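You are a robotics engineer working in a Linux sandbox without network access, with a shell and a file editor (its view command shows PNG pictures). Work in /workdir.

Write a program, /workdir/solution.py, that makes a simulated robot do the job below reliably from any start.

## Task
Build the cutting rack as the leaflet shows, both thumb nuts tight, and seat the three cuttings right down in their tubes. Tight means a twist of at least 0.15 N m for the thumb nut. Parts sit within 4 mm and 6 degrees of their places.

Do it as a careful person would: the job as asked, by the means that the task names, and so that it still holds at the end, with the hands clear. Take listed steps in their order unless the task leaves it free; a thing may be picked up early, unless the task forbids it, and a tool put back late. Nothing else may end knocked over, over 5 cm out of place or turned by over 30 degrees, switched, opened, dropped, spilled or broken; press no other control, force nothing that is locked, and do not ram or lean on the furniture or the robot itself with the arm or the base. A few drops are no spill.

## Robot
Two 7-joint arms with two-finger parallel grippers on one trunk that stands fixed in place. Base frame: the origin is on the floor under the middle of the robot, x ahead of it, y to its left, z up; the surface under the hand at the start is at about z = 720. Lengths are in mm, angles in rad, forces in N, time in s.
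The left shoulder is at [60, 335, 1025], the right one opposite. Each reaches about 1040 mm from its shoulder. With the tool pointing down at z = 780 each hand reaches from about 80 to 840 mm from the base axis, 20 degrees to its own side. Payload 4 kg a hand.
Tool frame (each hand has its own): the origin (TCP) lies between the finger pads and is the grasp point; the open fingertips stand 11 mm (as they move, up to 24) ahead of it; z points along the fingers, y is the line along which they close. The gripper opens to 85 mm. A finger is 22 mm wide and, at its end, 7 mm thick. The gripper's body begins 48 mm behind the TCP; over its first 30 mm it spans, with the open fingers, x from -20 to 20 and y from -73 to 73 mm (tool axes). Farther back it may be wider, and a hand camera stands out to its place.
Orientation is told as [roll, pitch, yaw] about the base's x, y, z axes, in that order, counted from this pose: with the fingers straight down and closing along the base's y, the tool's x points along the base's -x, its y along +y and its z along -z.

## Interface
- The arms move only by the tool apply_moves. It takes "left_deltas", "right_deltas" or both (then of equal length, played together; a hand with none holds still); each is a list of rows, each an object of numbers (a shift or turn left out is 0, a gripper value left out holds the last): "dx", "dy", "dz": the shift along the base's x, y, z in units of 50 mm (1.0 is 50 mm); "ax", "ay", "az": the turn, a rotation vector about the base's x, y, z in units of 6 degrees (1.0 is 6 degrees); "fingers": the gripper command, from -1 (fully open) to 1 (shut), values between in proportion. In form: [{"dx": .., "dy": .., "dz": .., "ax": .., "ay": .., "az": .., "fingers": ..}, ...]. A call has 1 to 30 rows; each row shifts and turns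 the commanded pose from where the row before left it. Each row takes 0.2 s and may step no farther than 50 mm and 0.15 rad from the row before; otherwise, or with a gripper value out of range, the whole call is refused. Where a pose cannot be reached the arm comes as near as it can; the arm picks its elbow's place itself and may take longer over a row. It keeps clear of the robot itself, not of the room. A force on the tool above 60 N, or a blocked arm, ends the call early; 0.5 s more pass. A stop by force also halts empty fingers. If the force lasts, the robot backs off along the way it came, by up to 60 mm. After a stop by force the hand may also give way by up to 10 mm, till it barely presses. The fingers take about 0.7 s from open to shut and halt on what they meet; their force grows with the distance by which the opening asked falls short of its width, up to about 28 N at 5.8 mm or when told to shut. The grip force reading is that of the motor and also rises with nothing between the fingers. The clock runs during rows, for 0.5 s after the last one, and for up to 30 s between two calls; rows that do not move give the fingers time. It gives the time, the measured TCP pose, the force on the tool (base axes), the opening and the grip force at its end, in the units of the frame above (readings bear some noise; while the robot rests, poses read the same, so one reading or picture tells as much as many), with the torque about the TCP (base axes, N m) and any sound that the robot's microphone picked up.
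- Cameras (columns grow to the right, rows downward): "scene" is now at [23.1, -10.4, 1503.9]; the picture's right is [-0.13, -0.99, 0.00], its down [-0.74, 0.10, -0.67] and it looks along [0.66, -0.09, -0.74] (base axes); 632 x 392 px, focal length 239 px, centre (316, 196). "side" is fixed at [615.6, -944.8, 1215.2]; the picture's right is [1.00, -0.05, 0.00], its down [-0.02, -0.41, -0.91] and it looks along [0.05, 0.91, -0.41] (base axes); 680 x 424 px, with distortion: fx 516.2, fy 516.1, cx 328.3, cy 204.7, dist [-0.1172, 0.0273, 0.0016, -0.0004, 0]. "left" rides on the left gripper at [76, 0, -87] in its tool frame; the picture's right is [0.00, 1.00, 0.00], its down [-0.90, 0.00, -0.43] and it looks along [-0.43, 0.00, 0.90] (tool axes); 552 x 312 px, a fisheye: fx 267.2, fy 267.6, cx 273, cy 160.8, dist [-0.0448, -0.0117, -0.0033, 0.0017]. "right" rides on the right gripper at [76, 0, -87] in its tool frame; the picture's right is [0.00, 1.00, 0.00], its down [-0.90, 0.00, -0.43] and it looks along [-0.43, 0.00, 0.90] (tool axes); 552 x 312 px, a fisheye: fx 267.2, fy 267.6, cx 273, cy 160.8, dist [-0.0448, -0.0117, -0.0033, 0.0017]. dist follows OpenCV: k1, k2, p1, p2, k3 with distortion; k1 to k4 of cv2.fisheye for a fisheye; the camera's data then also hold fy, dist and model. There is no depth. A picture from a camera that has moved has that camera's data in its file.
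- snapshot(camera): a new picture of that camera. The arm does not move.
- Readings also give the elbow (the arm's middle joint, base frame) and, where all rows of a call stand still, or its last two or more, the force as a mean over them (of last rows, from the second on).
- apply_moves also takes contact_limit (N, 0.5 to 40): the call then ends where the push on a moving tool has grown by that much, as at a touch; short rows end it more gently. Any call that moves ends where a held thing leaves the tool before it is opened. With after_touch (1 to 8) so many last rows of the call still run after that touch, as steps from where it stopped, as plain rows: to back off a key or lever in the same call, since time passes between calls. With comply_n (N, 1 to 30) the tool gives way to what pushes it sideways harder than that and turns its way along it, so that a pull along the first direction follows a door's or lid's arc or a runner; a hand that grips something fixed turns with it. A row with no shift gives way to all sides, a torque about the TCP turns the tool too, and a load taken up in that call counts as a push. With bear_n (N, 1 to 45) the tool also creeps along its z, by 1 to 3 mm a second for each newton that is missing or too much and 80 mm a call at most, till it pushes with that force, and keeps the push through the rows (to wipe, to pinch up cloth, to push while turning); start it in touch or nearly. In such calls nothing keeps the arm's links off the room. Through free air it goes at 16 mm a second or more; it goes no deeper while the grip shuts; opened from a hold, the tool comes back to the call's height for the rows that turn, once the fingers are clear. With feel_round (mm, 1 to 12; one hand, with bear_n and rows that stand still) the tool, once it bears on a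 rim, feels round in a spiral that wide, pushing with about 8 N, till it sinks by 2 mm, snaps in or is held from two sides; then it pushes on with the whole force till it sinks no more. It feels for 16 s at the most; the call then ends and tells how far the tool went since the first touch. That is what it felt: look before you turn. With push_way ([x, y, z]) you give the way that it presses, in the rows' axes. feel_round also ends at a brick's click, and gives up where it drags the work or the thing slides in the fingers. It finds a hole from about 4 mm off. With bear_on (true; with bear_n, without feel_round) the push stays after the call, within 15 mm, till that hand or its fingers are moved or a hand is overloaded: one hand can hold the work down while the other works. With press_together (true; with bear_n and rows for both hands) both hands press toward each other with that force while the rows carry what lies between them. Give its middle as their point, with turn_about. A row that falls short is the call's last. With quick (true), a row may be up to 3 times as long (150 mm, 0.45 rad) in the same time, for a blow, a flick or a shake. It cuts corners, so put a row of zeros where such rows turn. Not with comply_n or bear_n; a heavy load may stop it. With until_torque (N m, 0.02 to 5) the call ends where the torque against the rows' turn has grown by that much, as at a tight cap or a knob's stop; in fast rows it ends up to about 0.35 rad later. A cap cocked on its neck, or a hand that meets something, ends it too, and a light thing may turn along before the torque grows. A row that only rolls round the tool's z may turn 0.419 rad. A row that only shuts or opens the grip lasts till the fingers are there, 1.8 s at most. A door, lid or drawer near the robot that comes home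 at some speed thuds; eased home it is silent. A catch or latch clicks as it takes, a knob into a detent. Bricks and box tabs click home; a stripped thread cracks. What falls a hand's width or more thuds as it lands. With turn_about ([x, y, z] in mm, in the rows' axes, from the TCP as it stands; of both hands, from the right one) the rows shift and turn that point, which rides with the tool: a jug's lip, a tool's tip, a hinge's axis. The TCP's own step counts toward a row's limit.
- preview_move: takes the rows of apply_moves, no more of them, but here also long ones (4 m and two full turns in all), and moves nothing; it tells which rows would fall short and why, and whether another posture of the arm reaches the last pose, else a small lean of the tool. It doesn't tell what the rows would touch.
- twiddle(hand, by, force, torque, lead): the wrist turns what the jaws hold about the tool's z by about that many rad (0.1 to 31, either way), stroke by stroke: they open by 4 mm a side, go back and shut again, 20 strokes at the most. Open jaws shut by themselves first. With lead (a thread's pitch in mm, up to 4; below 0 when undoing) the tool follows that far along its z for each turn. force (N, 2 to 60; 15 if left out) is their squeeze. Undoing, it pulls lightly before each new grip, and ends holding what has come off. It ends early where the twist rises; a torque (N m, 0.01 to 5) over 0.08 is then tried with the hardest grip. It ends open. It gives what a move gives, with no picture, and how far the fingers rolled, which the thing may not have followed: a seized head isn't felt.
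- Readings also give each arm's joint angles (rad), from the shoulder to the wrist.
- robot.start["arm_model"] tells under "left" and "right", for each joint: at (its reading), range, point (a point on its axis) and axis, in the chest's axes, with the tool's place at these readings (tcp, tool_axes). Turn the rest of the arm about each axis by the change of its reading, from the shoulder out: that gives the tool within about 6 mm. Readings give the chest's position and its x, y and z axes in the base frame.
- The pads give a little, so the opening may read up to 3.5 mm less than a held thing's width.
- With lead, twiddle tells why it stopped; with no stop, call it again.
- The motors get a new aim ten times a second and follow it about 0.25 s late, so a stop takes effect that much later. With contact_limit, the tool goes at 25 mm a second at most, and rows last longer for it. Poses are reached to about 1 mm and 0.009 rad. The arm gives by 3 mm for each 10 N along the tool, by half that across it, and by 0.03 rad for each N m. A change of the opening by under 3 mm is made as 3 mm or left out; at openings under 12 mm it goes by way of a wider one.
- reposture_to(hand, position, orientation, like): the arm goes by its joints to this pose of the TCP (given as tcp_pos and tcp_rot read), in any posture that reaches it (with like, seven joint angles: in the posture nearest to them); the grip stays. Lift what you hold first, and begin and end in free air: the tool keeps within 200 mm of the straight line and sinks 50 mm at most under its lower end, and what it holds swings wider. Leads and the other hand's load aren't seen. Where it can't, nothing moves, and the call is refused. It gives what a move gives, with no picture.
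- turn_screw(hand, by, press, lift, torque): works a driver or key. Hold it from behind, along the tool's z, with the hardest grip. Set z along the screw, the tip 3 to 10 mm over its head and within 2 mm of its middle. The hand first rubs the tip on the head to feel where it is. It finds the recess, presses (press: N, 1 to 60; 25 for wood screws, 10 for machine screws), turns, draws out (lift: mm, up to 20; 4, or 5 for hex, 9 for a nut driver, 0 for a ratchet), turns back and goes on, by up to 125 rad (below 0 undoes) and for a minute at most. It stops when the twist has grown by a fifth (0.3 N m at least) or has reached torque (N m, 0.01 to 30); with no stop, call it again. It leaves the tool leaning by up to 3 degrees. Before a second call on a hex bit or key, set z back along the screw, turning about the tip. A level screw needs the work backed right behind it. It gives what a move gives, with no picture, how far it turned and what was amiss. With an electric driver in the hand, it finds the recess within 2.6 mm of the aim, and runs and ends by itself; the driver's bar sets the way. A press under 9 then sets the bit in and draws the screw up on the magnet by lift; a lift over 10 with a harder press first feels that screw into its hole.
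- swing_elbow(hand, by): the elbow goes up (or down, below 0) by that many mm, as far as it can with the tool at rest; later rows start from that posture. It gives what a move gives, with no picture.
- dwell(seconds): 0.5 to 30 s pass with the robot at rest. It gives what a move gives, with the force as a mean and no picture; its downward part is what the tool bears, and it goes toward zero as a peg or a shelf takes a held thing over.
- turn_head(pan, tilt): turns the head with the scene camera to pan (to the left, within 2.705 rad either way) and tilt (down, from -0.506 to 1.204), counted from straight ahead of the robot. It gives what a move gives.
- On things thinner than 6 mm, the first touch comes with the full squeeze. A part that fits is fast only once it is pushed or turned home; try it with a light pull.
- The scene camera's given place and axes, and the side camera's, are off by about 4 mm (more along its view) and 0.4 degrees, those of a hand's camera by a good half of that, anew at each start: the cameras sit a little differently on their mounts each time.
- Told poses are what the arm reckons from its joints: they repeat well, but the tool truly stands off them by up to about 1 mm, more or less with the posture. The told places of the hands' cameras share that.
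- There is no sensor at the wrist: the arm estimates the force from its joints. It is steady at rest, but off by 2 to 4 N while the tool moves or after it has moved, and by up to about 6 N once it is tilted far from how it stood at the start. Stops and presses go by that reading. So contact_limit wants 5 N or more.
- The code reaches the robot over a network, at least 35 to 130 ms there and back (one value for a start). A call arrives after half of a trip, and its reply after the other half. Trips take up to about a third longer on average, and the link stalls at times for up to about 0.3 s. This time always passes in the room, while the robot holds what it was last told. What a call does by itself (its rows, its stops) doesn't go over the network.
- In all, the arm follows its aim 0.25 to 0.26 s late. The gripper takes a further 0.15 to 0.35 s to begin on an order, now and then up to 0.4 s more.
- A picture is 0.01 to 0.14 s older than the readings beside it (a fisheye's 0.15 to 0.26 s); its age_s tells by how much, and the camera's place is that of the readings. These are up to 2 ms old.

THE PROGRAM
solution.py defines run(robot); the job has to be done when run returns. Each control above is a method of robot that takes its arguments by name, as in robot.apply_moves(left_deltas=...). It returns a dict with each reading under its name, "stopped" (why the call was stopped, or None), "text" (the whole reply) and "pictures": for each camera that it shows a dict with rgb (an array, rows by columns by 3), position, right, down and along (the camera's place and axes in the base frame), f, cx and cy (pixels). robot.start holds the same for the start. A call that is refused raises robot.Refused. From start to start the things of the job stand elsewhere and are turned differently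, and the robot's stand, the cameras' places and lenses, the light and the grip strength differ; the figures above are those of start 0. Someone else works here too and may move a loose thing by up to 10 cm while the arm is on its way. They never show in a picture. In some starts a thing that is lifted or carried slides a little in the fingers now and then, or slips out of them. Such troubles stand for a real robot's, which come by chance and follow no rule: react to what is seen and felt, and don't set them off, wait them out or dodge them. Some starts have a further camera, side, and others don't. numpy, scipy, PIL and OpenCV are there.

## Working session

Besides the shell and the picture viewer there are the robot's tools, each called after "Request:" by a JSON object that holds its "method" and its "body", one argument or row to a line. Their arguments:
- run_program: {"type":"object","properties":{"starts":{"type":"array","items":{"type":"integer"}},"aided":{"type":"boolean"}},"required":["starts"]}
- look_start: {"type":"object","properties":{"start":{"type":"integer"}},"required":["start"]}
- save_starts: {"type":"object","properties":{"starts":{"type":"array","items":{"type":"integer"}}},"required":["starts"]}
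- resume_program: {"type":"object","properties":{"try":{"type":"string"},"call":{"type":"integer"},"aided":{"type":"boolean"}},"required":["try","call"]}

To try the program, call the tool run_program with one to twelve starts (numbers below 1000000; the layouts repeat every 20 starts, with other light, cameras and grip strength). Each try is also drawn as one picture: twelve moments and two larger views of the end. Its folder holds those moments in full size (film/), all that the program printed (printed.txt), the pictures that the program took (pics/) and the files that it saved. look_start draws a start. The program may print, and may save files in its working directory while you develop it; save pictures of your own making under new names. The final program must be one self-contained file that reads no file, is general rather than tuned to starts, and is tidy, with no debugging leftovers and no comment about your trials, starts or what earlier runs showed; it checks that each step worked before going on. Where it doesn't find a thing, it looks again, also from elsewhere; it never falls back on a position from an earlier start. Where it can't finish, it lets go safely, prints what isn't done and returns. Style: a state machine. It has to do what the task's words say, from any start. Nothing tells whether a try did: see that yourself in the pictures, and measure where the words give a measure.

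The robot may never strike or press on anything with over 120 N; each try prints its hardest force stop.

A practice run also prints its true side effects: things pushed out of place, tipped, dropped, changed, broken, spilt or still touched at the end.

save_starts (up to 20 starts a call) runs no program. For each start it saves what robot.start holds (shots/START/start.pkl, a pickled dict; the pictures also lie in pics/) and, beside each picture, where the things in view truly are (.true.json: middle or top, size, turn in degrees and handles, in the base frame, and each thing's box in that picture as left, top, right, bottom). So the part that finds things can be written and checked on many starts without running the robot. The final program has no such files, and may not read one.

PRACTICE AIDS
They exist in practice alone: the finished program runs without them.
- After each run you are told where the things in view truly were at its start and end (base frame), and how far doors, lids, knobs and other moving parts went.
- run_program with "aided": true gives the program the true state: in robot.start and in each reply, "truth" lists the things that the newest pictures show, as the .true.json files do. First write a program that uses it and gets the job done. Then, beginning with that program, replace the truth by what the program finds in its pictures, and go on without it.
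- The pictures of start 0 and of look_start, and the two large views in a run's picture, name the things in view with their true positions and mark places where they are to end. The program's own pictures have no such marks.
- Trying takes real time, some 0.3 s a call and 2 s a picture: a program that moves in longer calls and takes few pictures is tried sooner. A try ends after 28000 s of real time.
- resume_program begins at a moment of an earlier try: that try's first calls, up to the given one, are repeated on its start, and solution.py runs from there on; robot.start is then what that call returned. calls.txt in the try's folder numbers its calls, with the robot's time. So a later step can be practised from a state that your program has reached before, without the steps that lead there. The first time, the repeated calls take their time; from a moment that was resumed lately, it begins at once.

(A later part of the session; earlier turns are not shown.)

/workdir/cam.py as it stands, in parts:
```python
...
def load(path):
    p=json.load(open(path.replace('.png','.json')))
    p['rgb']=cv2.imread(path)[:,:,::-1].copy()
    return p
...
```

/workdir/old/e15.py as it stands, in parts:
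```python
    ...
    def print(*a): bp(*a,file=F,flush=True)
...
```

```bash
cd /workdir && cat old/e16.py; cat old/e15.py | head -150
```

```text
def run(robot):
    x=X(robot)
    x.call('reposture_to',hand='right',position=[520,-340,1010],orientation=[0,0,0],like=[-.65,.66,-1.15,1.47,.6,1.4,2.6])
    for rows in ([dict(dx=2),dict(dz=-2)],[dict(dx=8),dict(dz=-3),dict(dx=-8)],[dict(az=20)],[dict(az=-20),dict(az=-20)],[dict(az=-40)]):
        t=time.time(); o=robot.preview_move(right_deltas=rows); print(round(time.time()-t,2),o)
    x.go('left',[712,15,900],E(-.55)); x.show('left')
    for k in range(3): x.call('dwell',seconds=.5); x.show('left')
    o=robot.snapshot(camera='left'); print({k:v for k,v in o.items() if k!='pictures'})
    for d in ([.3,0,0],[.3,0,0],[.3,0,0],[-.3,0,0],[-.3,0,0],[0,.3,0],[0,.3,0],[0,-.3,0],[0,0,-20],[0,0,20]):
        x.rel('left',d,1 if abs(d[2])<1 else 5); print(d,x.last['time'],x.last['left_tcp_pos'],x.last['left_tcp_rot'])
def run(robot):
    global print
    F=open('log.txt','w'); bp=print
    def print(*a): bp(*a,file=F,flush=True)
    x=X(robot); known={}
    def T(n):
        return [t for t in x.last['truth'] if n in t['name']]
    def near(n,p):
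        c=T(n)
        return min(c,key=lambda t:np.linalg.norm(np.array(t['centre'][:2])-p[:2])) if c else None
    def P(tag,h,n,p):
        t=near(n,np.array(p,float)); q=x.pose(h)[0]
        print(f"{x.last['time']:.0f}",tag,'w',x.last[h+'_gripper_width'],None if t is None else (t['centre'],np.round(np.array(t['centre'])-q,1).tolist(),t['yaw'],t['tilt']),(x.last.get('stopped') or '')[:70])
        return t
    def job(tag,h,n,p0,r,off,w,lift,p1,hover,back,z0=None,wopen=None):
        """p0: where it stood; off: TCP from the part's middle"""
        off=np.array(off,float); p0=np.array(p0,float); back=np.array(back,float)
        for k in range(3):
            x.go(h,p0+off+back+[0,0,40],r,f=1-2*w/85); x.snap(h,f'{tag}_{k}far'); t=P(tag+' far',h,n,p0)
            if t is None or t['tilt']>20: x.go(h,p0+[-30,0,150],r); x.snap(h,f'{tag}_{k}lost'); P(tag+' lost',h,n,p0); return False
            p0=np.array(t['centre'],float)
            x.go(h,p0+off+back,r); x.snap(h,f'{tag}_{k}near'); t=P(tag+' near',h,n,p0)
            if np.linalg.norm(p0-t['centre'])>3: p0=np.array(t['centre'],float); continue
            x.fine(h,p0+off,r,n=1,step=20); t=P(tag+' at',h,n,p0)
            if np.linalg.norm(p0-t['centre'])>3: x.rel(h,back,2); p0=np.array(t['centre'],float); continue
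            x.grip(h,0); P(tag+' grip',h,n,p0)
            x.rel(h,[0,0,lift],4); x.snap(h,f'{tag}_{k}lift'); t=P(tag+' lift',h,n,p0)
            if x.last[h+'_gripper_width']<5 or x.last[h+'_grip_force']<10 or t['centre'][2]<p0[2]+lift/2: p0=np.array(t['centre'],float); continue
            q=np.array(p1)+off
            x.go(h,[q[0],q[1],max(q[2]+hover,x.pose(h)[0][2])],r)
            x.fine(h,q+[0,0,hover],r,n=1); x.snap(h,f'{tag}_{k}hover'); t=P(tag+' hover',h,n,p1)
            if x.last[h+'_gripper_width']<5 or t is None or t['centre'][2]<p1[2]+hover/2:
                if t is None: return False
                p0=np.array(t['centre'],float); continue
            d=np.array(p1)-t['centre']; d[2]=0
            if 'nut' in n:
                u=near('upright',np.array(p1,float)); d[:2]=np.array(u['centre'][:2])-t['centre'][:2]
            if t['tilt']>3 and 'rooting' in n:
                a=np.arcsin(np.clip((np.array(t['centre'])-x.pose(h)[0]+off)[0]/46,-1,1)); x.go(h,x.pose(h)[0],E(-.3+a)); x.snap(h,f'{tag}_{k}straight'); t=P(tag+' straight',h,n,p1); d=np.array(p1)-t['centre']; d[2]=0
            if np.linalg.norm(d)>.9: x.rel(h,d)
            x.rel(h,[0,0,-hover-6],min(28,int(hover/2.5)),0,contact_limit=6); t=P(tag+' touch',h,n,p1)
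            if t['centre'][2]>p1[2]+1.5 and n in('nut','upright'):
                x.call('apply_moves',**{h+'_deltas':[{},{}]},bear_n=8,feel_round=3,push_way=[0,0,-1]); P(tag+' feel',h,n,p1); x.extra()
            x.grip(h,wopen or w); x.rel(h,back,2); x.snap(h,f'{tag}_{k}done'); t=P(tag+' done',h,n,p1)
            return t is not None and abs(t['centre'][2]-p1[2])<3
        return False
    x.call('reposture_to',hand='right',position=[520,-340,1010],orientation=[0,0,0],like=[-.65,.66,-1.15,1.47,.6,1.4,2.6]); print(x.last['time'],x.last['right_joint angles'],x.last['right_elbow'])
    x.go('right',[560,-330,1010]); x.go('left',[560,200,1010]); x.snap('right','ovR'); x.snap('left','ovL'); x.snap('scene','ovS')
    x.go('right',[480,-420,1010])
    ok=True
    for k,(y0,y1) in enumerate(((160,-165),(235,15))):
        ok&=job(f'up{k}','left','upright',[703,y0,777],E(-.55),[-6,0,18],42,62,[718,y1,783],22,[-22,0,45])
        x.rel('left',[0,0,40])
    x.go('left',[500,350,980])
    x.go('right',[700,-200,920],E(-.3,0,-1.5708))
    if ok: ok&=job('rail','right','rail',[848,-75,749],E(-.31,0,-1.5708),[-5.3,-24.3,14.5],55,105,[718,-75,815],24,[-15,0,48])
    x.go('right',[650,-300,950],(0,0,0))
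    job('nut0','left','nut',[608,160,739],E(-.1,-.04),[-1.5,.5,21],42,115,[718,15,833] if ok else [640,30,739],12,[0,0,40],wopen=34)
    x.go('left',[500,350,980])
    x.go('right',[560,50,930],E(-.2,0,-1.2))
    az=.8; R=Rot.from_euler('z',az)*Rot.from_euler('y',-.25)*Rot.from_euler('z',-np.pi)
    job('nut1','right','nut',[608,235,739],R.as_euler('xyz'),[-2.3,-2.4,20.5],42,115,[718,-165,833] if ok else [640,-130,739],12,[-7,-7,40],wopen=34)
    x.go('right',[650,-250,950],E(-.3,0,-1.2))
    if ok:
        for k,(y0,y1) in enumerate(((-290,-29),(-359,-75),(-428,-121))):
            job(f'tube{k}','right','rooting',[698,y0,778],E(-.3),[-5,0,56],38,105,[718,y1,793],84,[-12,0,38],wopen=36)
            x.rel('right',[0,0,30])
    if ok:
        h='right'
        x.go(h,[640,-300,950],E(-.3,0,-1.5)); x.go(h,[640,-300,930],E(-.8,0,-3.1415))
        for n,c,y1 in (('ivy',[612,-363,779],-29),('nerve',[613,-432,775],-75),('peper',[615,-296,780],-121)):
            c=np.array(c,float); a=np.array([613,{'ivy':-364,'nerve':-433,'peper':-295}[n],779.])
            off=a+[-17,0,16]-c
            x.go(h,[590,c[1],880],E(-1.4,0,-3.1415))
            job(n,h,n,c,E(-1.4,0,-3.1415),off,39,110,np.array([718,y1,839])+c-a,57,[-42,0,10],wopen=36)
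            x.go(h,[620,-200,900],E(-1.4,0,-3.1415))
    x.dump()
```

View /workdir/start0/pics/000_side.png

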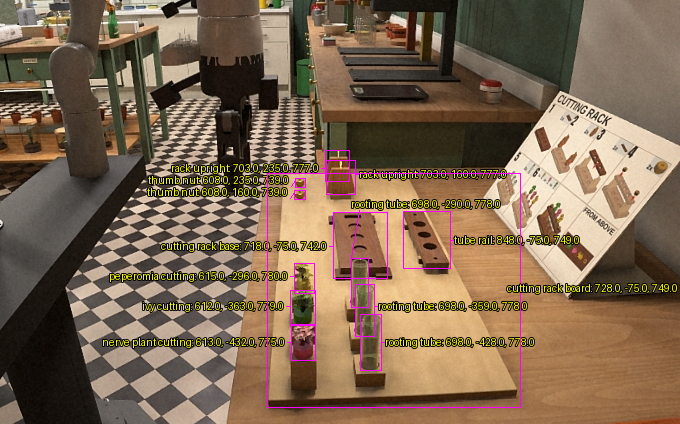

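```bash
cd /workdir && grep -n "twiddle" old/*.py | cut -c1-260; grep -h "|" runs/*/printed.txt runs/*/log.txt 2>/dev/null | sed 's/[0-9.]\+/#/g' | sort | uniq -c | sort -rn | head -40 | cut -c1-330
```

```text
old/e13.py:34:        x.call('twiddle',hand=h,by=25,force=15,torque=.3,lead=1.0); x.show(h,'tw'); x.extra(); x.snap(h,f'tw{i}'); x.truth('nut')
old/e6.py:9:        x.call('twiddle',hand=h,by=12.5,force=15,torque=.25,lead=1.0); x.show(h,'tw'); x.extra(); print([k for k in x.o]) if i==0 else 0; x.snap(h,f'tw{i}'); x.truth('nut')
      9     | strokes: #
      9     | fingers rolled: #
      4     | stopped in row # (left hand): the force on the tool changed by as much as was asked; the commanded pose now lies on the row's line, as far along as the tool got
      3     | stopped in row # (right hand): the force on the tool changed by as much as was asked; the commanded pose now lies on the row's line, as far along as the tool got
      2     | stopped: the twist at the wrist rose to the torque asked for
      2     | stopped: the jaws are shut, and hold nothing
      2     | left hand out of reach, approached as far as the arm can: row # (row #: joint # at its end (# is at the shoulder); short by # mm and # rad)
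      1     | the right tool went since the first touch: [#, #, -#]
      1     | the left tool went since the first touch: [#, #, -#]
      1     | stopped: the grip shut on nothing
      1     | stopped in row # (left hand): the torque grew by the amount asked; the commanded pose is now the measured one
      1     | stopped in row # (left hand): it sank and bears again, or is held from two sides; the commanded pose is now the measured one
      1     | right hand out of reach, approached as far as the arm can: row # (row #: joint # at its end (# is at the shoulder); short by # mm and # rad)
```

```bash
cd /workdir && python3 -c "
import pickle
s=pickle.load(open('shots/0/start.pkl','rb'))
print([k for k in s])
for h in ('left','right'):
    m=s['arm_model'][h]
    print({k:v for k,v in m.items() if k!='joints'} if isinstance(m,dict) else '')
    for j in (m['joints'] if isinstance(m,dict) else m): print(j)
"; grep -h -A3 "feel" runs/01[67]*/log.txt | head -40 | cut -c1-330; ls runs/017_start7
```

```text
['stopped', 'text', 'time', 'left_tcp_pos', 'left_tcp_rot', 'left_contact_force', 'left_torque', 'left_gripper_width', 'left_grip_force', 'left_joint angles', 'left_elbow', 'right_tcp_pos', 'right_tcp_rot', 'right_contact_force', 'right_torque', 'right_gripper_width', 'right_grip_force', 'right_joint angles', 'right_elbow', 'chest position', 'chest axes', 'head pan, tilt', 'pictures', 'arm_model']
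{'at': [-0.01466, 0.33022, -0.64438, 1.50727, 0.20159, 1.37113, 2.49495], 'range': [[-3.05433, 3.05433], [-2.19911, 2.19911], [-3.05433, 3.05433], [0.03491, 2.53073], [-3.05433, 3.05433], [-2.04204, 2.04204], [-3.05433, 3.05433]], 'point': [[60.0, 330.0, -128.4], [59.9, 335.4, 0.0], [128.0, 342.8, 199.0], [192.7, 338.6, 399.3], [352.6, 210.9, 359.1], [435.5, 148.5, 338.1], [435.5, 148.6, 170.6]], 'axis': [[0.0, 0.0, -1.0], [-0.0147, 0.9999, 0.0], [0.3242, 0.0048, 0.946], [0.5564, 0.8078, -0.1948], [0.7841, -0.588, -0.1987], [0.6002, 0.7998, 0.0016], [0.0007, 0.0014, -1.0]], 'slides': [False, False, False, False, False, False, False], 'tcp': [435.6, 148.8, 28.6], 'tool_axes': [[-1.0, -0.0029, -0.0007], [-0.0029, 1.0, 0.0014], [0.0007, 0.0014, -1.0]]}
148 nut1 feel w 23.0 ([719.0, -164.0, 834.0], [1.9, 2.5, -18.0], -88.0, 1) 
    | the right tool went since the first touch: [1.0, 0.7, -1.0]
150 nut1 done w 34.6 ([719.0, -166.0, 833.0], [9.4, 7.3, -52.8], -88.0, 0) 
156 tube0 far w 38.5 ([698.0, -290.0, 778.0], [16.1, 0.1, -133.5], -90.0, 0) 
--
60 up1 feel w 14.0 ([719.0, 14.0, 784.0], [6.0, -0.2, -21.0], -90.0, 0) stopped in row 2 (left hand): it sank and bears again, or is held from
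    | the left tool went since the first touch: [1.5, 0.4, -11.4]
    | stopped in row 2 (left hand): it sank and bears again, or is held from two sides; the commanded pose is now the measured one
62 up1 done w 42.1 ([719.0, 14.0, 783.0], [27.7, -0.2, -67.1], -90.0, 0) 
calls.txt
film
film.png
log.pkl
log.txt
pics
printed.txt
solution.pyTraceback (most recent call last):
  File "<string>", line 8, in <module>
    for j in (m['joints'] if isinstance(m,dict) else m): print(j)
              ~^^^^^^^^^^
KeyError: 'joints'
```

```bash
cd /workdir && cat old/e13.py; cat runs/015_start0/printed.txt | cut -c1-260 | tail -60; grep -h "strokes\|rolled\|shut\|twist" runs/0*/printed.txt | head -40
```

```text
def run(robot):
    x=X(robot); h='left'
    x.rel(h,[0,0,4],1,1); x.rel(h,[-2,1,0],1,2)
    x.rel(h,[0,0,-14],10,0,contact_limit=6)
    x.grip(h,34); x.rel(h,[-20,10,30],2); x.go(h,[500,350,980])
    h='right'
    r=E(-.25,0,0)
    z=rpy(r).apply([0,0,-1.]); u=rpy(r).apply([1.,0,0])
    off=np.array([-6,0,0])+11*u-24*z+[0,0,1.5]
    x.go(h,[600,0,950],r,f=0.)
    P=np.array([608,235,732+1])+off
    x.go(h,P+[0,0,80],r); x.show(h); x.extra()
    r=E(-.25,0,0); 
    x.go(h,[560,100,900],r)
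    # tool leaning toward the nut, closing across the lean
    az=np.arctan2(235+330,608-60)
    R=Rot.from_euler('z',az)*Rot.from_euler('y',-.25)*Rot.from_euler('z',-np.pi); r=R.as_euler('xyz')
    x.go(h,[560,100,900],E(-.2,0,-1.2))
    z=R.apply([0,0,-1.]); u=-R.apply([1.,0,0]); d=np.array([np.cos(az),np.sin(az),0])
    off=-8*d+11*u-24*z
    P=np.array([608,235,733.5])+off
    x.go(h,P+[0,0,50],r); x.fine(h,P,r); x.show(h); x.extra(); print(P); x.snap(h,'n0')
    x.grip(h,0); x.show(h,'grip'); x.truth('nut')
    x.rel(h,[0,0,120],3); 
    Q=np.array([717.5,-165.5,733.5+100])+off
    x.go(h,[600,0,900],r)
    x.fine(h,Q+[0,0,3],r); x.show(h); x.truth('nut','upright'); x.snap(h,'n1')
    x.rel(h,[0,0,-16],8,0,contact_limit=6); x.show(h,'touch'); x.truth('nut')
    x.grip(h,34); x.rel(h,[0,0,15]); x.truth('nut')
    print([t for t in x.last['truth'] if 'nut' in t['name']])
    x.fine(h,[717.5,-165.5,865],(0,0,-1.5)); x.snap(h,'n2')
    x.fine(h,[717.5,-165.5,851],(0,0,-1.5)); x.show(h); print(x.last['right_joint angles'])
    for i in range(4):
        x.call('twiddle',hand=h,by=25,force=15,torque=.3,lead=1.0); x.show(h,'tw'); x.extra(); x.snap(h,f'tw{i}'); x.truth('nut')
        if x.last['right_tcp_pos'][2]<845.8: break
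    x.dump()
 t 153.3 right [605.4, 224.2, 844.4] [0.007, -0.246, 0.0] F [2.0, -0.9, -0.7] T [0.18, 0.28, 0.03] w 42.8 0.0 stop 
    | right hand out of reach, approached as far as the arm can: row 6 (row 6: joint 4 at its end (1 is at the shoulder); short by 12.0 mm and 0.0 rad)
 t 165.2 right [605.7, 232.7, 759.1] [-0.003, 0.248, -2.348] F [0.8, 0.4, -1.1] T [0.02, 0.03, -0.12] w 42.8 0.1 stop 
[605.71661919 232.64578438 759.47534167]
grip t 167.2 right [605.7, 232.7, 759.2] [-0.003, 0.248, -2.348] F [1.0, 0.3, -1.1] T [0.01, 0.05, -0.14] w 23.2 27.9 stop 
    TRUE thumb nut [608.0, 235.0, 740.0] -90.0 1 [732.0, 747.0]
    TRUE thumb nut [717.0, 14.0, 833.0] -90.0 0 [826.0, 841.0]
 t 177.2 right [715.6, -166.9, 862.0] [-0.002, 0.246, -2.337] F [-0.1, -0.2, -0.9] T [0.0, -0.04, 0.08] w 23.2 27.5 stop 
    TRUE rack upright [717.0, 14.0, 783.0] -90.0 0 [738.0, 829.0]
    TRUE rack upright [718.0, -166.0, 783.0] -90.0 0 [738.0, 829.0]
    TRUE thumb nut [718.0, -165.0, 842.0] -89.0 1 [835.0, 850.0]
    TRUE thumb nut [717.0, 14.0, 833.0] -90.0 0 [826.0, 841.0]
touch t 179.6 right [715.7, -167.9, 853.4] [0.0, 0.246, -2.337] F [-0.3, -0.5, -0.4] T [-0.08, -0.11, -0.19] w 23.2 27.8 stop stopped in row 8 (right hand): the force on the tool changed
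    TRUE thumb nut [718.0, -166.0, 834.0] -89.0 0 [826.0, 841.0]
    TRUE thumb nut [717.0, 15.0, 833.0] -91.0 0 [826.0, 841.0]
    TRUE thumb nut [718.0, -165.0, 833.0] -89.0 0 [826.0, 841.0]
    TRUE thumb nut [717.0, 15.0, 833.0] -91.0 0 [826.0, 841.0]
[{'name': 'thumb nut', 'centre': [718.0, -165.0, 833.0], 'size': [24.0, 24.0, 15.0], 'yaw': -89.0, 'tilt': 0, 'foot_top_z': [826.0, 841.0]}, {'name': 'thumb nut', 'centre': [717.0, 15.0, 833.0], 'size': [24.0, 24.0, 15.0], 'yaw': -91.0, 'tilt': 0, 'foot_top_z'
 t 192.0 right [717.6, -165.3, 851.3] [-0.005, -0.003, -1.497] F [0.7, 0.7, 0.0] T [-0.19, -0.01, -0.04] w 34.4 0.1 stop 
[0.101, 1.131, -0.527, 0.674, 0.48, 1.421, 1.218]
tw t 255.9 right [715.9, -164.6, 850.5] [-0.002, 0.005, 0.586] F [0.8, -0.6, 0.1] T [-0.03, -0.04, -0.25] w 35.6 0.0 stop 
    | fingers rolled: 16.755
    | strokes: 6
    TRUE thumb nut [718.0, -166.0, 831.0] 32.0 0 [823.0, 838.0]
    TRUE thumb nut [717.0, 15.0, 833.0] -91.0 0 [826.0, 841.0]
tw t 327.7 right [716.8, -165.2, 849.2] [-0.004, -0.005, 0.41] F [-0.2, 0.1, -0.2] T [0.02, -0.17, -0.03] w 36.0 0.1 stop 
    | fingers rolled: 15.882
    | strokes: 6
    TRUE thumb nut [717.0, -166.0, 828.0] -157.0 0 [821.0, 836.0]
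    TRUE thumb nut [717.0, 15.0, 833.0] -91.0 0 [826.0, 841.0]
tw t 368.2 right [716.7, -165.3, 849.3] [-0.01, 0.005, 1.373] F [0.8, -0.1, 0.3] T [0.07, 0.07, -0.2] w 36.4 0.1 stop the twist at the wrist rose to the torque asked for
    | fingers rolled: 5.166
    | strokes: 4
    | stopped: the twist at the wrist rose to the torque asked for
    TRUE thumb nut [717.0, -166.0, 827.0] -113.0 0 [820.0, 835.0]
    TRUE thumb nut [718.0, 14.0, 833.0] -91.0 0 [826.0, 841.0]
tw t 380.3 right [717.0, -165.4, 849.4] [-0.01, 0.007, 1.276] F [0.5, -0.6, -0.1] T [-0.02, 0.07, -0.16] w 35.6 0.0 stop the twist at the wrist rose to the torque asked for
    | fingers rolled: 0.035
    | strokes: 2
    | stopped: the twist at the wrist rose to the torque asked for
    TRUE thumb nut [717.0, -166.0, 827.0] -117.0 0 [820.0, 835.0]
    TRUE thumb nut [718.0, 14.0, 833.0] -91.0 0 [826.0, 841.0]
    | fingers rolled: 3.997
    | strokes: 7
['stopped', 'text', 'time', 'left_tcp_pos', 'left_tcp_rot', 'left_contact_force', 'left_mean force', 'left_torque', 'left_gripper_width', 'left_grip_force', 'left_joint angles', 'left_elbow', 'right_tcp_pos', 'right_tcp_rot', 'right_contact_force', 'right_mean force', 'right_torque', 'right_gripper_width', 'right_grip_force', 'right_joint angles', 'right_elbow', 'chest position', 'chest axes', 'head pan, tilt', 'fingers rolled', 'strokes', 'truth', 'pictures']
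    | fingers rolled: 12.497
    | strokes: 6
tw t 334.8 left [717.8, 21.9, 861.5] [0.061, 0.012, 3.093] F [1.0, 0.2, 1.3] T [0.12, 0.07, 0.01] w 0.0 22.0 stop the grip shut on nothing
    | fingers rolled: 9.076
    | strokes: 4
    | stopped: the grip shut on nothing
tw t 337.1 left [717.8, 21.7, 861.5] [0.061, 0.012, 3.093] F [0.3, 0.1, 0.6] T [0.11, 0.08, 0.01] w 0.0 22.3 stop the jaws are shut, and hold nothing
    | fingers rolled: 0.0
    | strokes: 0
    | stopped: the jaws are shut, and hold nothing
tw t 339.3 left [717.8, 21.7, 861.5] [0.061, 0.012, 3.093] F [0.2, 0.0, 0.4] T [0.13, 0.06, 0.02] w 0.0 22.2 stop the jaws are shut, and hold nothing
    | fingers rolled: 0.0
    | strokes: 0
    | stopped: the jaws are shut, and hold nothing
    | fingers rolled: 16.755
    | strokes: 6
    | fingers rolled: 15.882
    | strokes: 6
tw t 368.2 right [716.7, -165.3, 849.3] [-0.01, 0.005, 1.373] F [0.8, -0.1, 0.3] T [0.07, 0.07, -0.2] w 36.4 0.1 stop the twist at the wrist rose to the torque asked for
    | fingers rolled: 5.166
    | strokes: 4
    | stopped: the twist at the wrist rose to the torque asked for
tw t 380.3 right [717.0, -165.4, 849.4] [-0.01, 0.007, 1.276] F [0.5, -0.6, -0.1] T [-0.02, 0.07, -0.16] w 35.6 0.0 stop the twist at the wrist rose to the torque asked for
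    | fingers rolled: 0.035
    | strokes: 2
    | stopped: the twist at the wrist rose to the torque asked for
```

```bash
cd /workdir && python3 -c "
import pickle,numpy as np
for k in range(20):
    s=pickle.load(open(f'shots/{k}/start.pkl','rb'))
    print(k,s['chest position'],np.round(s['left_tcp_pos']),np.round(s['left_joint angles'],1),np.round(s['right_tcp_pos']),np.round(s['right_joint angles'],1),s['right_tcp_rot'])
"; grep -h "in reach\|fall short" runs/018_start0/printed.txt | cut -c1-900
```

```text
0 [0.0, 0.1, 1024.7] [ 436.  149. 1053.] [-0.   0.3 -0.6  1.5  0.2  1.4  2.5] [ 535. -328.  982.] [-0.6  0.7 -1.1  1.5  0.6  1.4  2.6] [0.0, -0.002, -0.001]
1 [-0.2, -0.0, 1025.0] [ 516.  170. 1026.] [-0.1  0.5 -0.7  1.3  0.3  1.4  2.5] [ 463. -285. 1022.] [-0.7  0.7 -1.5  1.6  0.7  1.5  2.3] [0.0, 0.0, -0.002]
2 [-0.0, 0.1, 1024.8] [ 454.   73. 1026.] [ 0.3  0.4 -0.4  1.4  0.2  1.3  2.4] [ 450. -305. 1041.] [-0.8  0.7 -1.5  1.6  0.7  1.5  2.4] [0.002, 0.0, -0.002]
3 [-0.0, -0.2, 1024.8] [ 532.  111. 1015.] [ 0.1  0.6 -0.6  1.2  0.3  1.4  2.5] [ 456. -297. 1024.] [-0.8  0.7 -1.5  1.6  0.7  1.5  2.4] [0.002, 0.0, -0.002]
4 [-0.1, 0.2, 1024.9] [ 437.  142. 1067.] [-0.1  0.4 -0.8  1.5  0.3  1.4  2.4] [ 568. -355.  980.] [ 0.5  0.6  0.9  1.4 -0.5  1.4 -2.7] [0.0, 0.0, 0.0]
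5 [-0.1, -0.0, 1024.7] [ 434.  153. 1077.] [-0.   0.3 -0.6  1.5  0.2  1.4  2.5] [ 472. -346. 1009.] [ 0.7  0.4  1.1  1.7 -0.4  1.3 -2.7] [0.004, -0.001, -0.004]
6 [-0.1, 0.1, 1024.8] [ 536.   87. 1012.] [ 0.2  0.6 -0.5  1.2  0.3  1.4  2.5] [ 468. -275. 1058.] [-0.7  0.6 -1.4  1.5  0.6  1.5  2.4] [0.0, 0.0, -0.002]
7 [0.1, 0.1, 1024.7] [ 434.  150. 1060.] [-0.1  0.3 -0.8  1.5  0.2  1.4  2.5] [ 346. -706. 1002.] [-1.   0.4 -0.1  1.5  0.   1.3 -2.2] [0.0, 0.0, 0.0]
8 [0.2, -0.1, 1024.9] [ 528.  129. 1002.] [ 0.1  0.6 -0.6  1.3  0.3  1.4  2.5] [ 346. -706.  994.] [-1.   0.4 -0.1  1.5  0.   1.2 -2.2] [0.0, 0.0, 0.0]
9 [-0.1, 0.1, 1024.9] [ 513.  179. 1012.] [-0.1  0.5 -0.6  1.4  0.3  1.3  2.6] [ 563. -311.  979.] [-0.6  0.8 -1.2  1.4  0.8  1.5  2.5] [0.0, 0.0, 0.0]
10 [-0.1, -0.0, 1024.7] [ 435.  149. 1056.] [-0.   0.3 -0.6  1.5  0.2  1.4  2.5] [ 569. -406. 1006.] [ 0.4  0.7  1.2  1.3 -0.6  1.5 -2.5] [0.0, -0.002, -0.002]
11 [-0.1, -0.1, 1024.8] [526. 137. 990.] [ 0.1  0.6 -0.5  1.4  0.3  1.3  2.5] [ 535. -295.  980.] [-0.5  0.7 -1.1  1.5  0.6  1.4  2.5] [0.0, 0.0, 0.0]
12 [0.1, 0.1, 1024.7] [530. 119. 981.] [ 0.1  0.6 -0.6  1.3  0.3  1.3  2.5] [ 499. -331. 1013.] [-0.7  0.6 -1.1  1.5  0.5  1.4  2.7] [0.0, -0.002, 0.0]
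13 [-0.2, -0.1, 1024.8] [ 449.  100. 1078.] [ 0.3  0.4 -0.4  1.3  0.1  1.5  2.5] [ 529. -337. 1010.] [-0.7  0.7 -1.2  1.4  0.6  1.4  2.6] [0.0, -0.001, -0.002]
14 [0.0, 0.1, 1024.7] [ 434.  153. 1065.] [-0.   0.3 -0.6  1.5  0.2  1.4  2.5] [ 553. -295.  982.] [-0.5  0.7 -1.1  1.4  0.6  1.4  2.6] [0.0, 0.0, 0.0]
15 [0.1, 0.2, 1024.7] [ 449.  101. 1081.] [ 0.3  0.4 -0.4  1.3  0.1  1.5  2.5] [ 503. -346.  997.] [ 0.7  0.5  1.1  1.6 -0.5  1.3 -2.6] [-0.002, -0.002, 0.0]
16 [0.1, -0.1, 1024.8] [ 451.   93. 1050.] [ 0.3  0.4 -0.4  1.4  0.2  1.4  2.5] [ 467. -279. 1038.] [-0.7  0.6 -1.4  1.6  0.6  1.5  2.4] [0.002, 0.0, -0.003]
17 [-0.1, -0.1, 1024.7] [ 450.   98. 1058.] [ 0.3  0.4 -0.3  1.4  0.1  1.4  2.5] [ 347. -706.  996.] [-1.   0.4 -0.1  1.5  0.1  1.2 -2.3] [0.0, 0.0, 0.0]
18 [0.1, -0.2, 1024.8] [535. 100. 993.] [ 0.2  0.6 -0.5  1.3  0.3  1.3  2.5] [ 482. -253. 1071.] [-0.6  0.6 -1.3  1.4  0.5  1.5  2.5] [0.0, -0.002, -0.001]
19 [-0.2, -0.1, 1025.0] [ 451.   91. 1033.] [ 0.2  0.4 -0.5  1.4  0.2  1.3  2.4] [ 559. -418. 1012.] [ 0.4  0.7  1.2  1.3 -0.6  1.5 -2.5] [0.0, -0.002, 0.0]
0.31 {'stopped': None, 'text': 'every row is in reach', 'every row is in reach': '', 'truth': [{'name': 'rack upright', 'centre': [703.0, 235.0, 777.0], 'size': [14.0, 64.0, 91.0], 'yaw': -90.0, 'tilt': 0, 'foot_top_z': [732.0, 823.0]}, {'name': 'rack upright', 'centre': [703.0, 160.0, 777.0], 'size': [14.0, 64.0, 91.0], 'yaw': -90.0, 'tilt': 0, 'foot_top_z': [732.0, 823.0]}, {'name': 'tube rail', 'centre': [848.0, -75.0, 749.0], 'size': [212.0, 42.0, 10.0], 'yaw': -90.0, 'tilt': 0, 'foot_top_z': [744.0, 754.0]}, {'name': 'rooting tube', 'centre': [698.0, -290.0, 778.0], 'size': [24.0, 24.0, 92.0], 'yaw': -90.0, 'tilt': 0, 'foot_top_z': [732.0, 824.0]}, {'name': 'rooting tube', 'centre': [698.0, -359.0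, 778.0], 'size': [24.0, 24.0, 92.0], 'yaw': -90.0, 'tilt': 0, 'foot_top_z': [732.0, 824.0]}, {'name': 'rooting tube', 'centre': [698.0, -428.0, 778.0], 'size': [24.0, 24.0, 92.0], 'yaw': -
0.77 {'stopped': None, 'text': 'right hand would fall short: row 1, 2, 3 (row 1: joint 7 at its end (1 is at the shoulder); short by 189.0 mm and 0.0 rad; another posture of the arm reaches the last pose)', 'right hand would fall short': 'row 1, 2, 3 (row 1: joint 7 at its end (1 is at the shoulder); short by 189.0 mm and 0.0 rad; another posture of the arm reaches the last pose)', 'truth': [{'name': 'rack upright', 'centre': [703.0, 235.0, 777.0], 'size': [14.0, 64.0, 91.0], 'yaw': -90.0, 'tilt': 0, 'foot_top_z': [732.0, 823.0]}, {'name': 'rack upright', 'centre': [703.0, 160.0, 777.0], 'size': [14.0, 64.0, 91.0], 'yaw': -90.0, 'tilt': 0, 'foot_top_z': [732.0, 823.0]}, {'name': 'tube rail', 'centre': [848.0, -75.0, 749.0], 'size': [212.0, 42.0, 10.0], 'yaw': -90.0, 'tilt': 0, 'foot_top_z': [744.0, 754.0]}, {'name': 'rooting tube', 'centre': [698.0, -290.0, 778.0], 'size': [24.0, 24.0, 9
0.66 {'stopped': None, 'text': 'right hand would fall short: row 1 (row 1: joint 6, 7 at its end (1 is at the shoulder); short by 1.0 mm and 1.169 rad; another posture of the arm reaches the last pose)', 'right hand would fall short': 'row 1 (row 1: joint 6, 7 at its end (1 is at the shoulder); short by 1.0 mm and 1.169 rad; another posture of the arm reaches the last pose)', 'truth': [{'name': 'rack upright', 'centre': [703.0, 235.0, 777.0], 'size': [14.0, 64.0, 91.0], 'yaw': -90.0, 'tilt': 0, 'foot_top_z': [732.0, 823.0]}, {'name': 'rack upright', 'centre': [703.0, 160.0, 777.0], 'size': [14.0, 64.0, 91.0], 'yaw': -90.0, 'tilt': 0, 'foot_top_z': [732.0, 823.0]}, {'name': 'tube rail', 'centre': [848.0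, -75.0, 749.0], 'size': [212.0, 42.0, 10.0], 'yaw': -90.0, 'tilt': 0, 'foot_top_z': [744.0, 754.0]}, {'name': 'rooting tube', 'centre': [698.0, -290.0, 778.0], 'size': [24.0, 24.0, 92.0], 
0.41 {'stopped': None, 'text': 'every row is in reach', 'every row is in reach': '', 'truth': [{'name': 'rack upright', 'centre': [703.0, 235.0, 777.0], 'size': [14.0, 64.0, 91.0], 'yaw': -90.0, 'tilt': 0, 'foot_top_z': [732.0, 823.0]}, {'name': 'rack upright', 'centre': [703.0, 160.0, 777.0], 'size': [14.0, 64.0, 91.0], 'yaw': -90.0, 'tilt': 0, 'foot_top_z': [732.0, 823.0]}, {'name': 'tube rail', 'centre': [848.0, -75.0, 749.0], 'size': [212.0, 42.0, 10.0], 'yaw': -90.0, 'tilt': 0, 'foot_top_z': [744.0, 754.0]}, {'name': 'rooting tube', 'centre': [698.0, -290.0, 778.0], 'size': [24.0, 24.0, 92.0], 'yaw': -90.0, 'tilt': 0, 'foot_top_z': [732.0, 824.0]}, {'name': 'rooting tube', 'centre': [698.0, -359.0, 778.0], 'size': [24.0, 24.0, 92.0], 'yaw': -90.0, 'tilt': 0, 'foot_top_z': [732.0, 824.0]}, {'name': 'rooting tube', 'centre': [698.0, -428.0, 778.0], 'size': [24.0, 24.0, 92.0], 'yaw': -
0.37 {'stopped': None, 'text': 'every row is in reach', 'every row is in reach': '', 'truth': [{'name': 'rack upright', 'centre': [703.0, 235.0, 777.0], 'size': [14.0, 64.0, 91.0], 'yaw': -90.0, 'tilt': 0, 'foot_top_z': [732.0, 823.0]}, {'name': 'rack upright', 'centre': [703.0, 160.0, 777.0], 'size': [14.0, 64.0, 91.0], 'yaw': -90.0, 'tilt': 0, 'foot_top_z': [732.0, 823.0]}, {'name': 'tube rail', 'centre': [848.0, -75.0, 749.0], 'size': [212.0, 42.0, 10.0], 'yaw': -90.0, 'tilt': 0, 'foot_top_z': [744.0, 754.0]}, {'name': 'rooting tube', 'centre': [698.0, -290.0, 778.0], 'size': [24.0, 24.0, 92.0], 'yaw': -90.0, 'tilt': 0, 'foot_top_z': [732.0, 824.0]}, {'name': 'rooting tube', 'centre': [698.0, -359.0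, 778.0], 'size': [24.0, 24.0, 92.0], 'yaw': -90.0, 'tilt': 0, 'foot_top_z': [732.0, 824.0]}, {'name': 'rooting tube', 'centre': [698.0, -428.0, 778.0], 'size': [24.0, 24.0, 92.0], 'yaw': -
```

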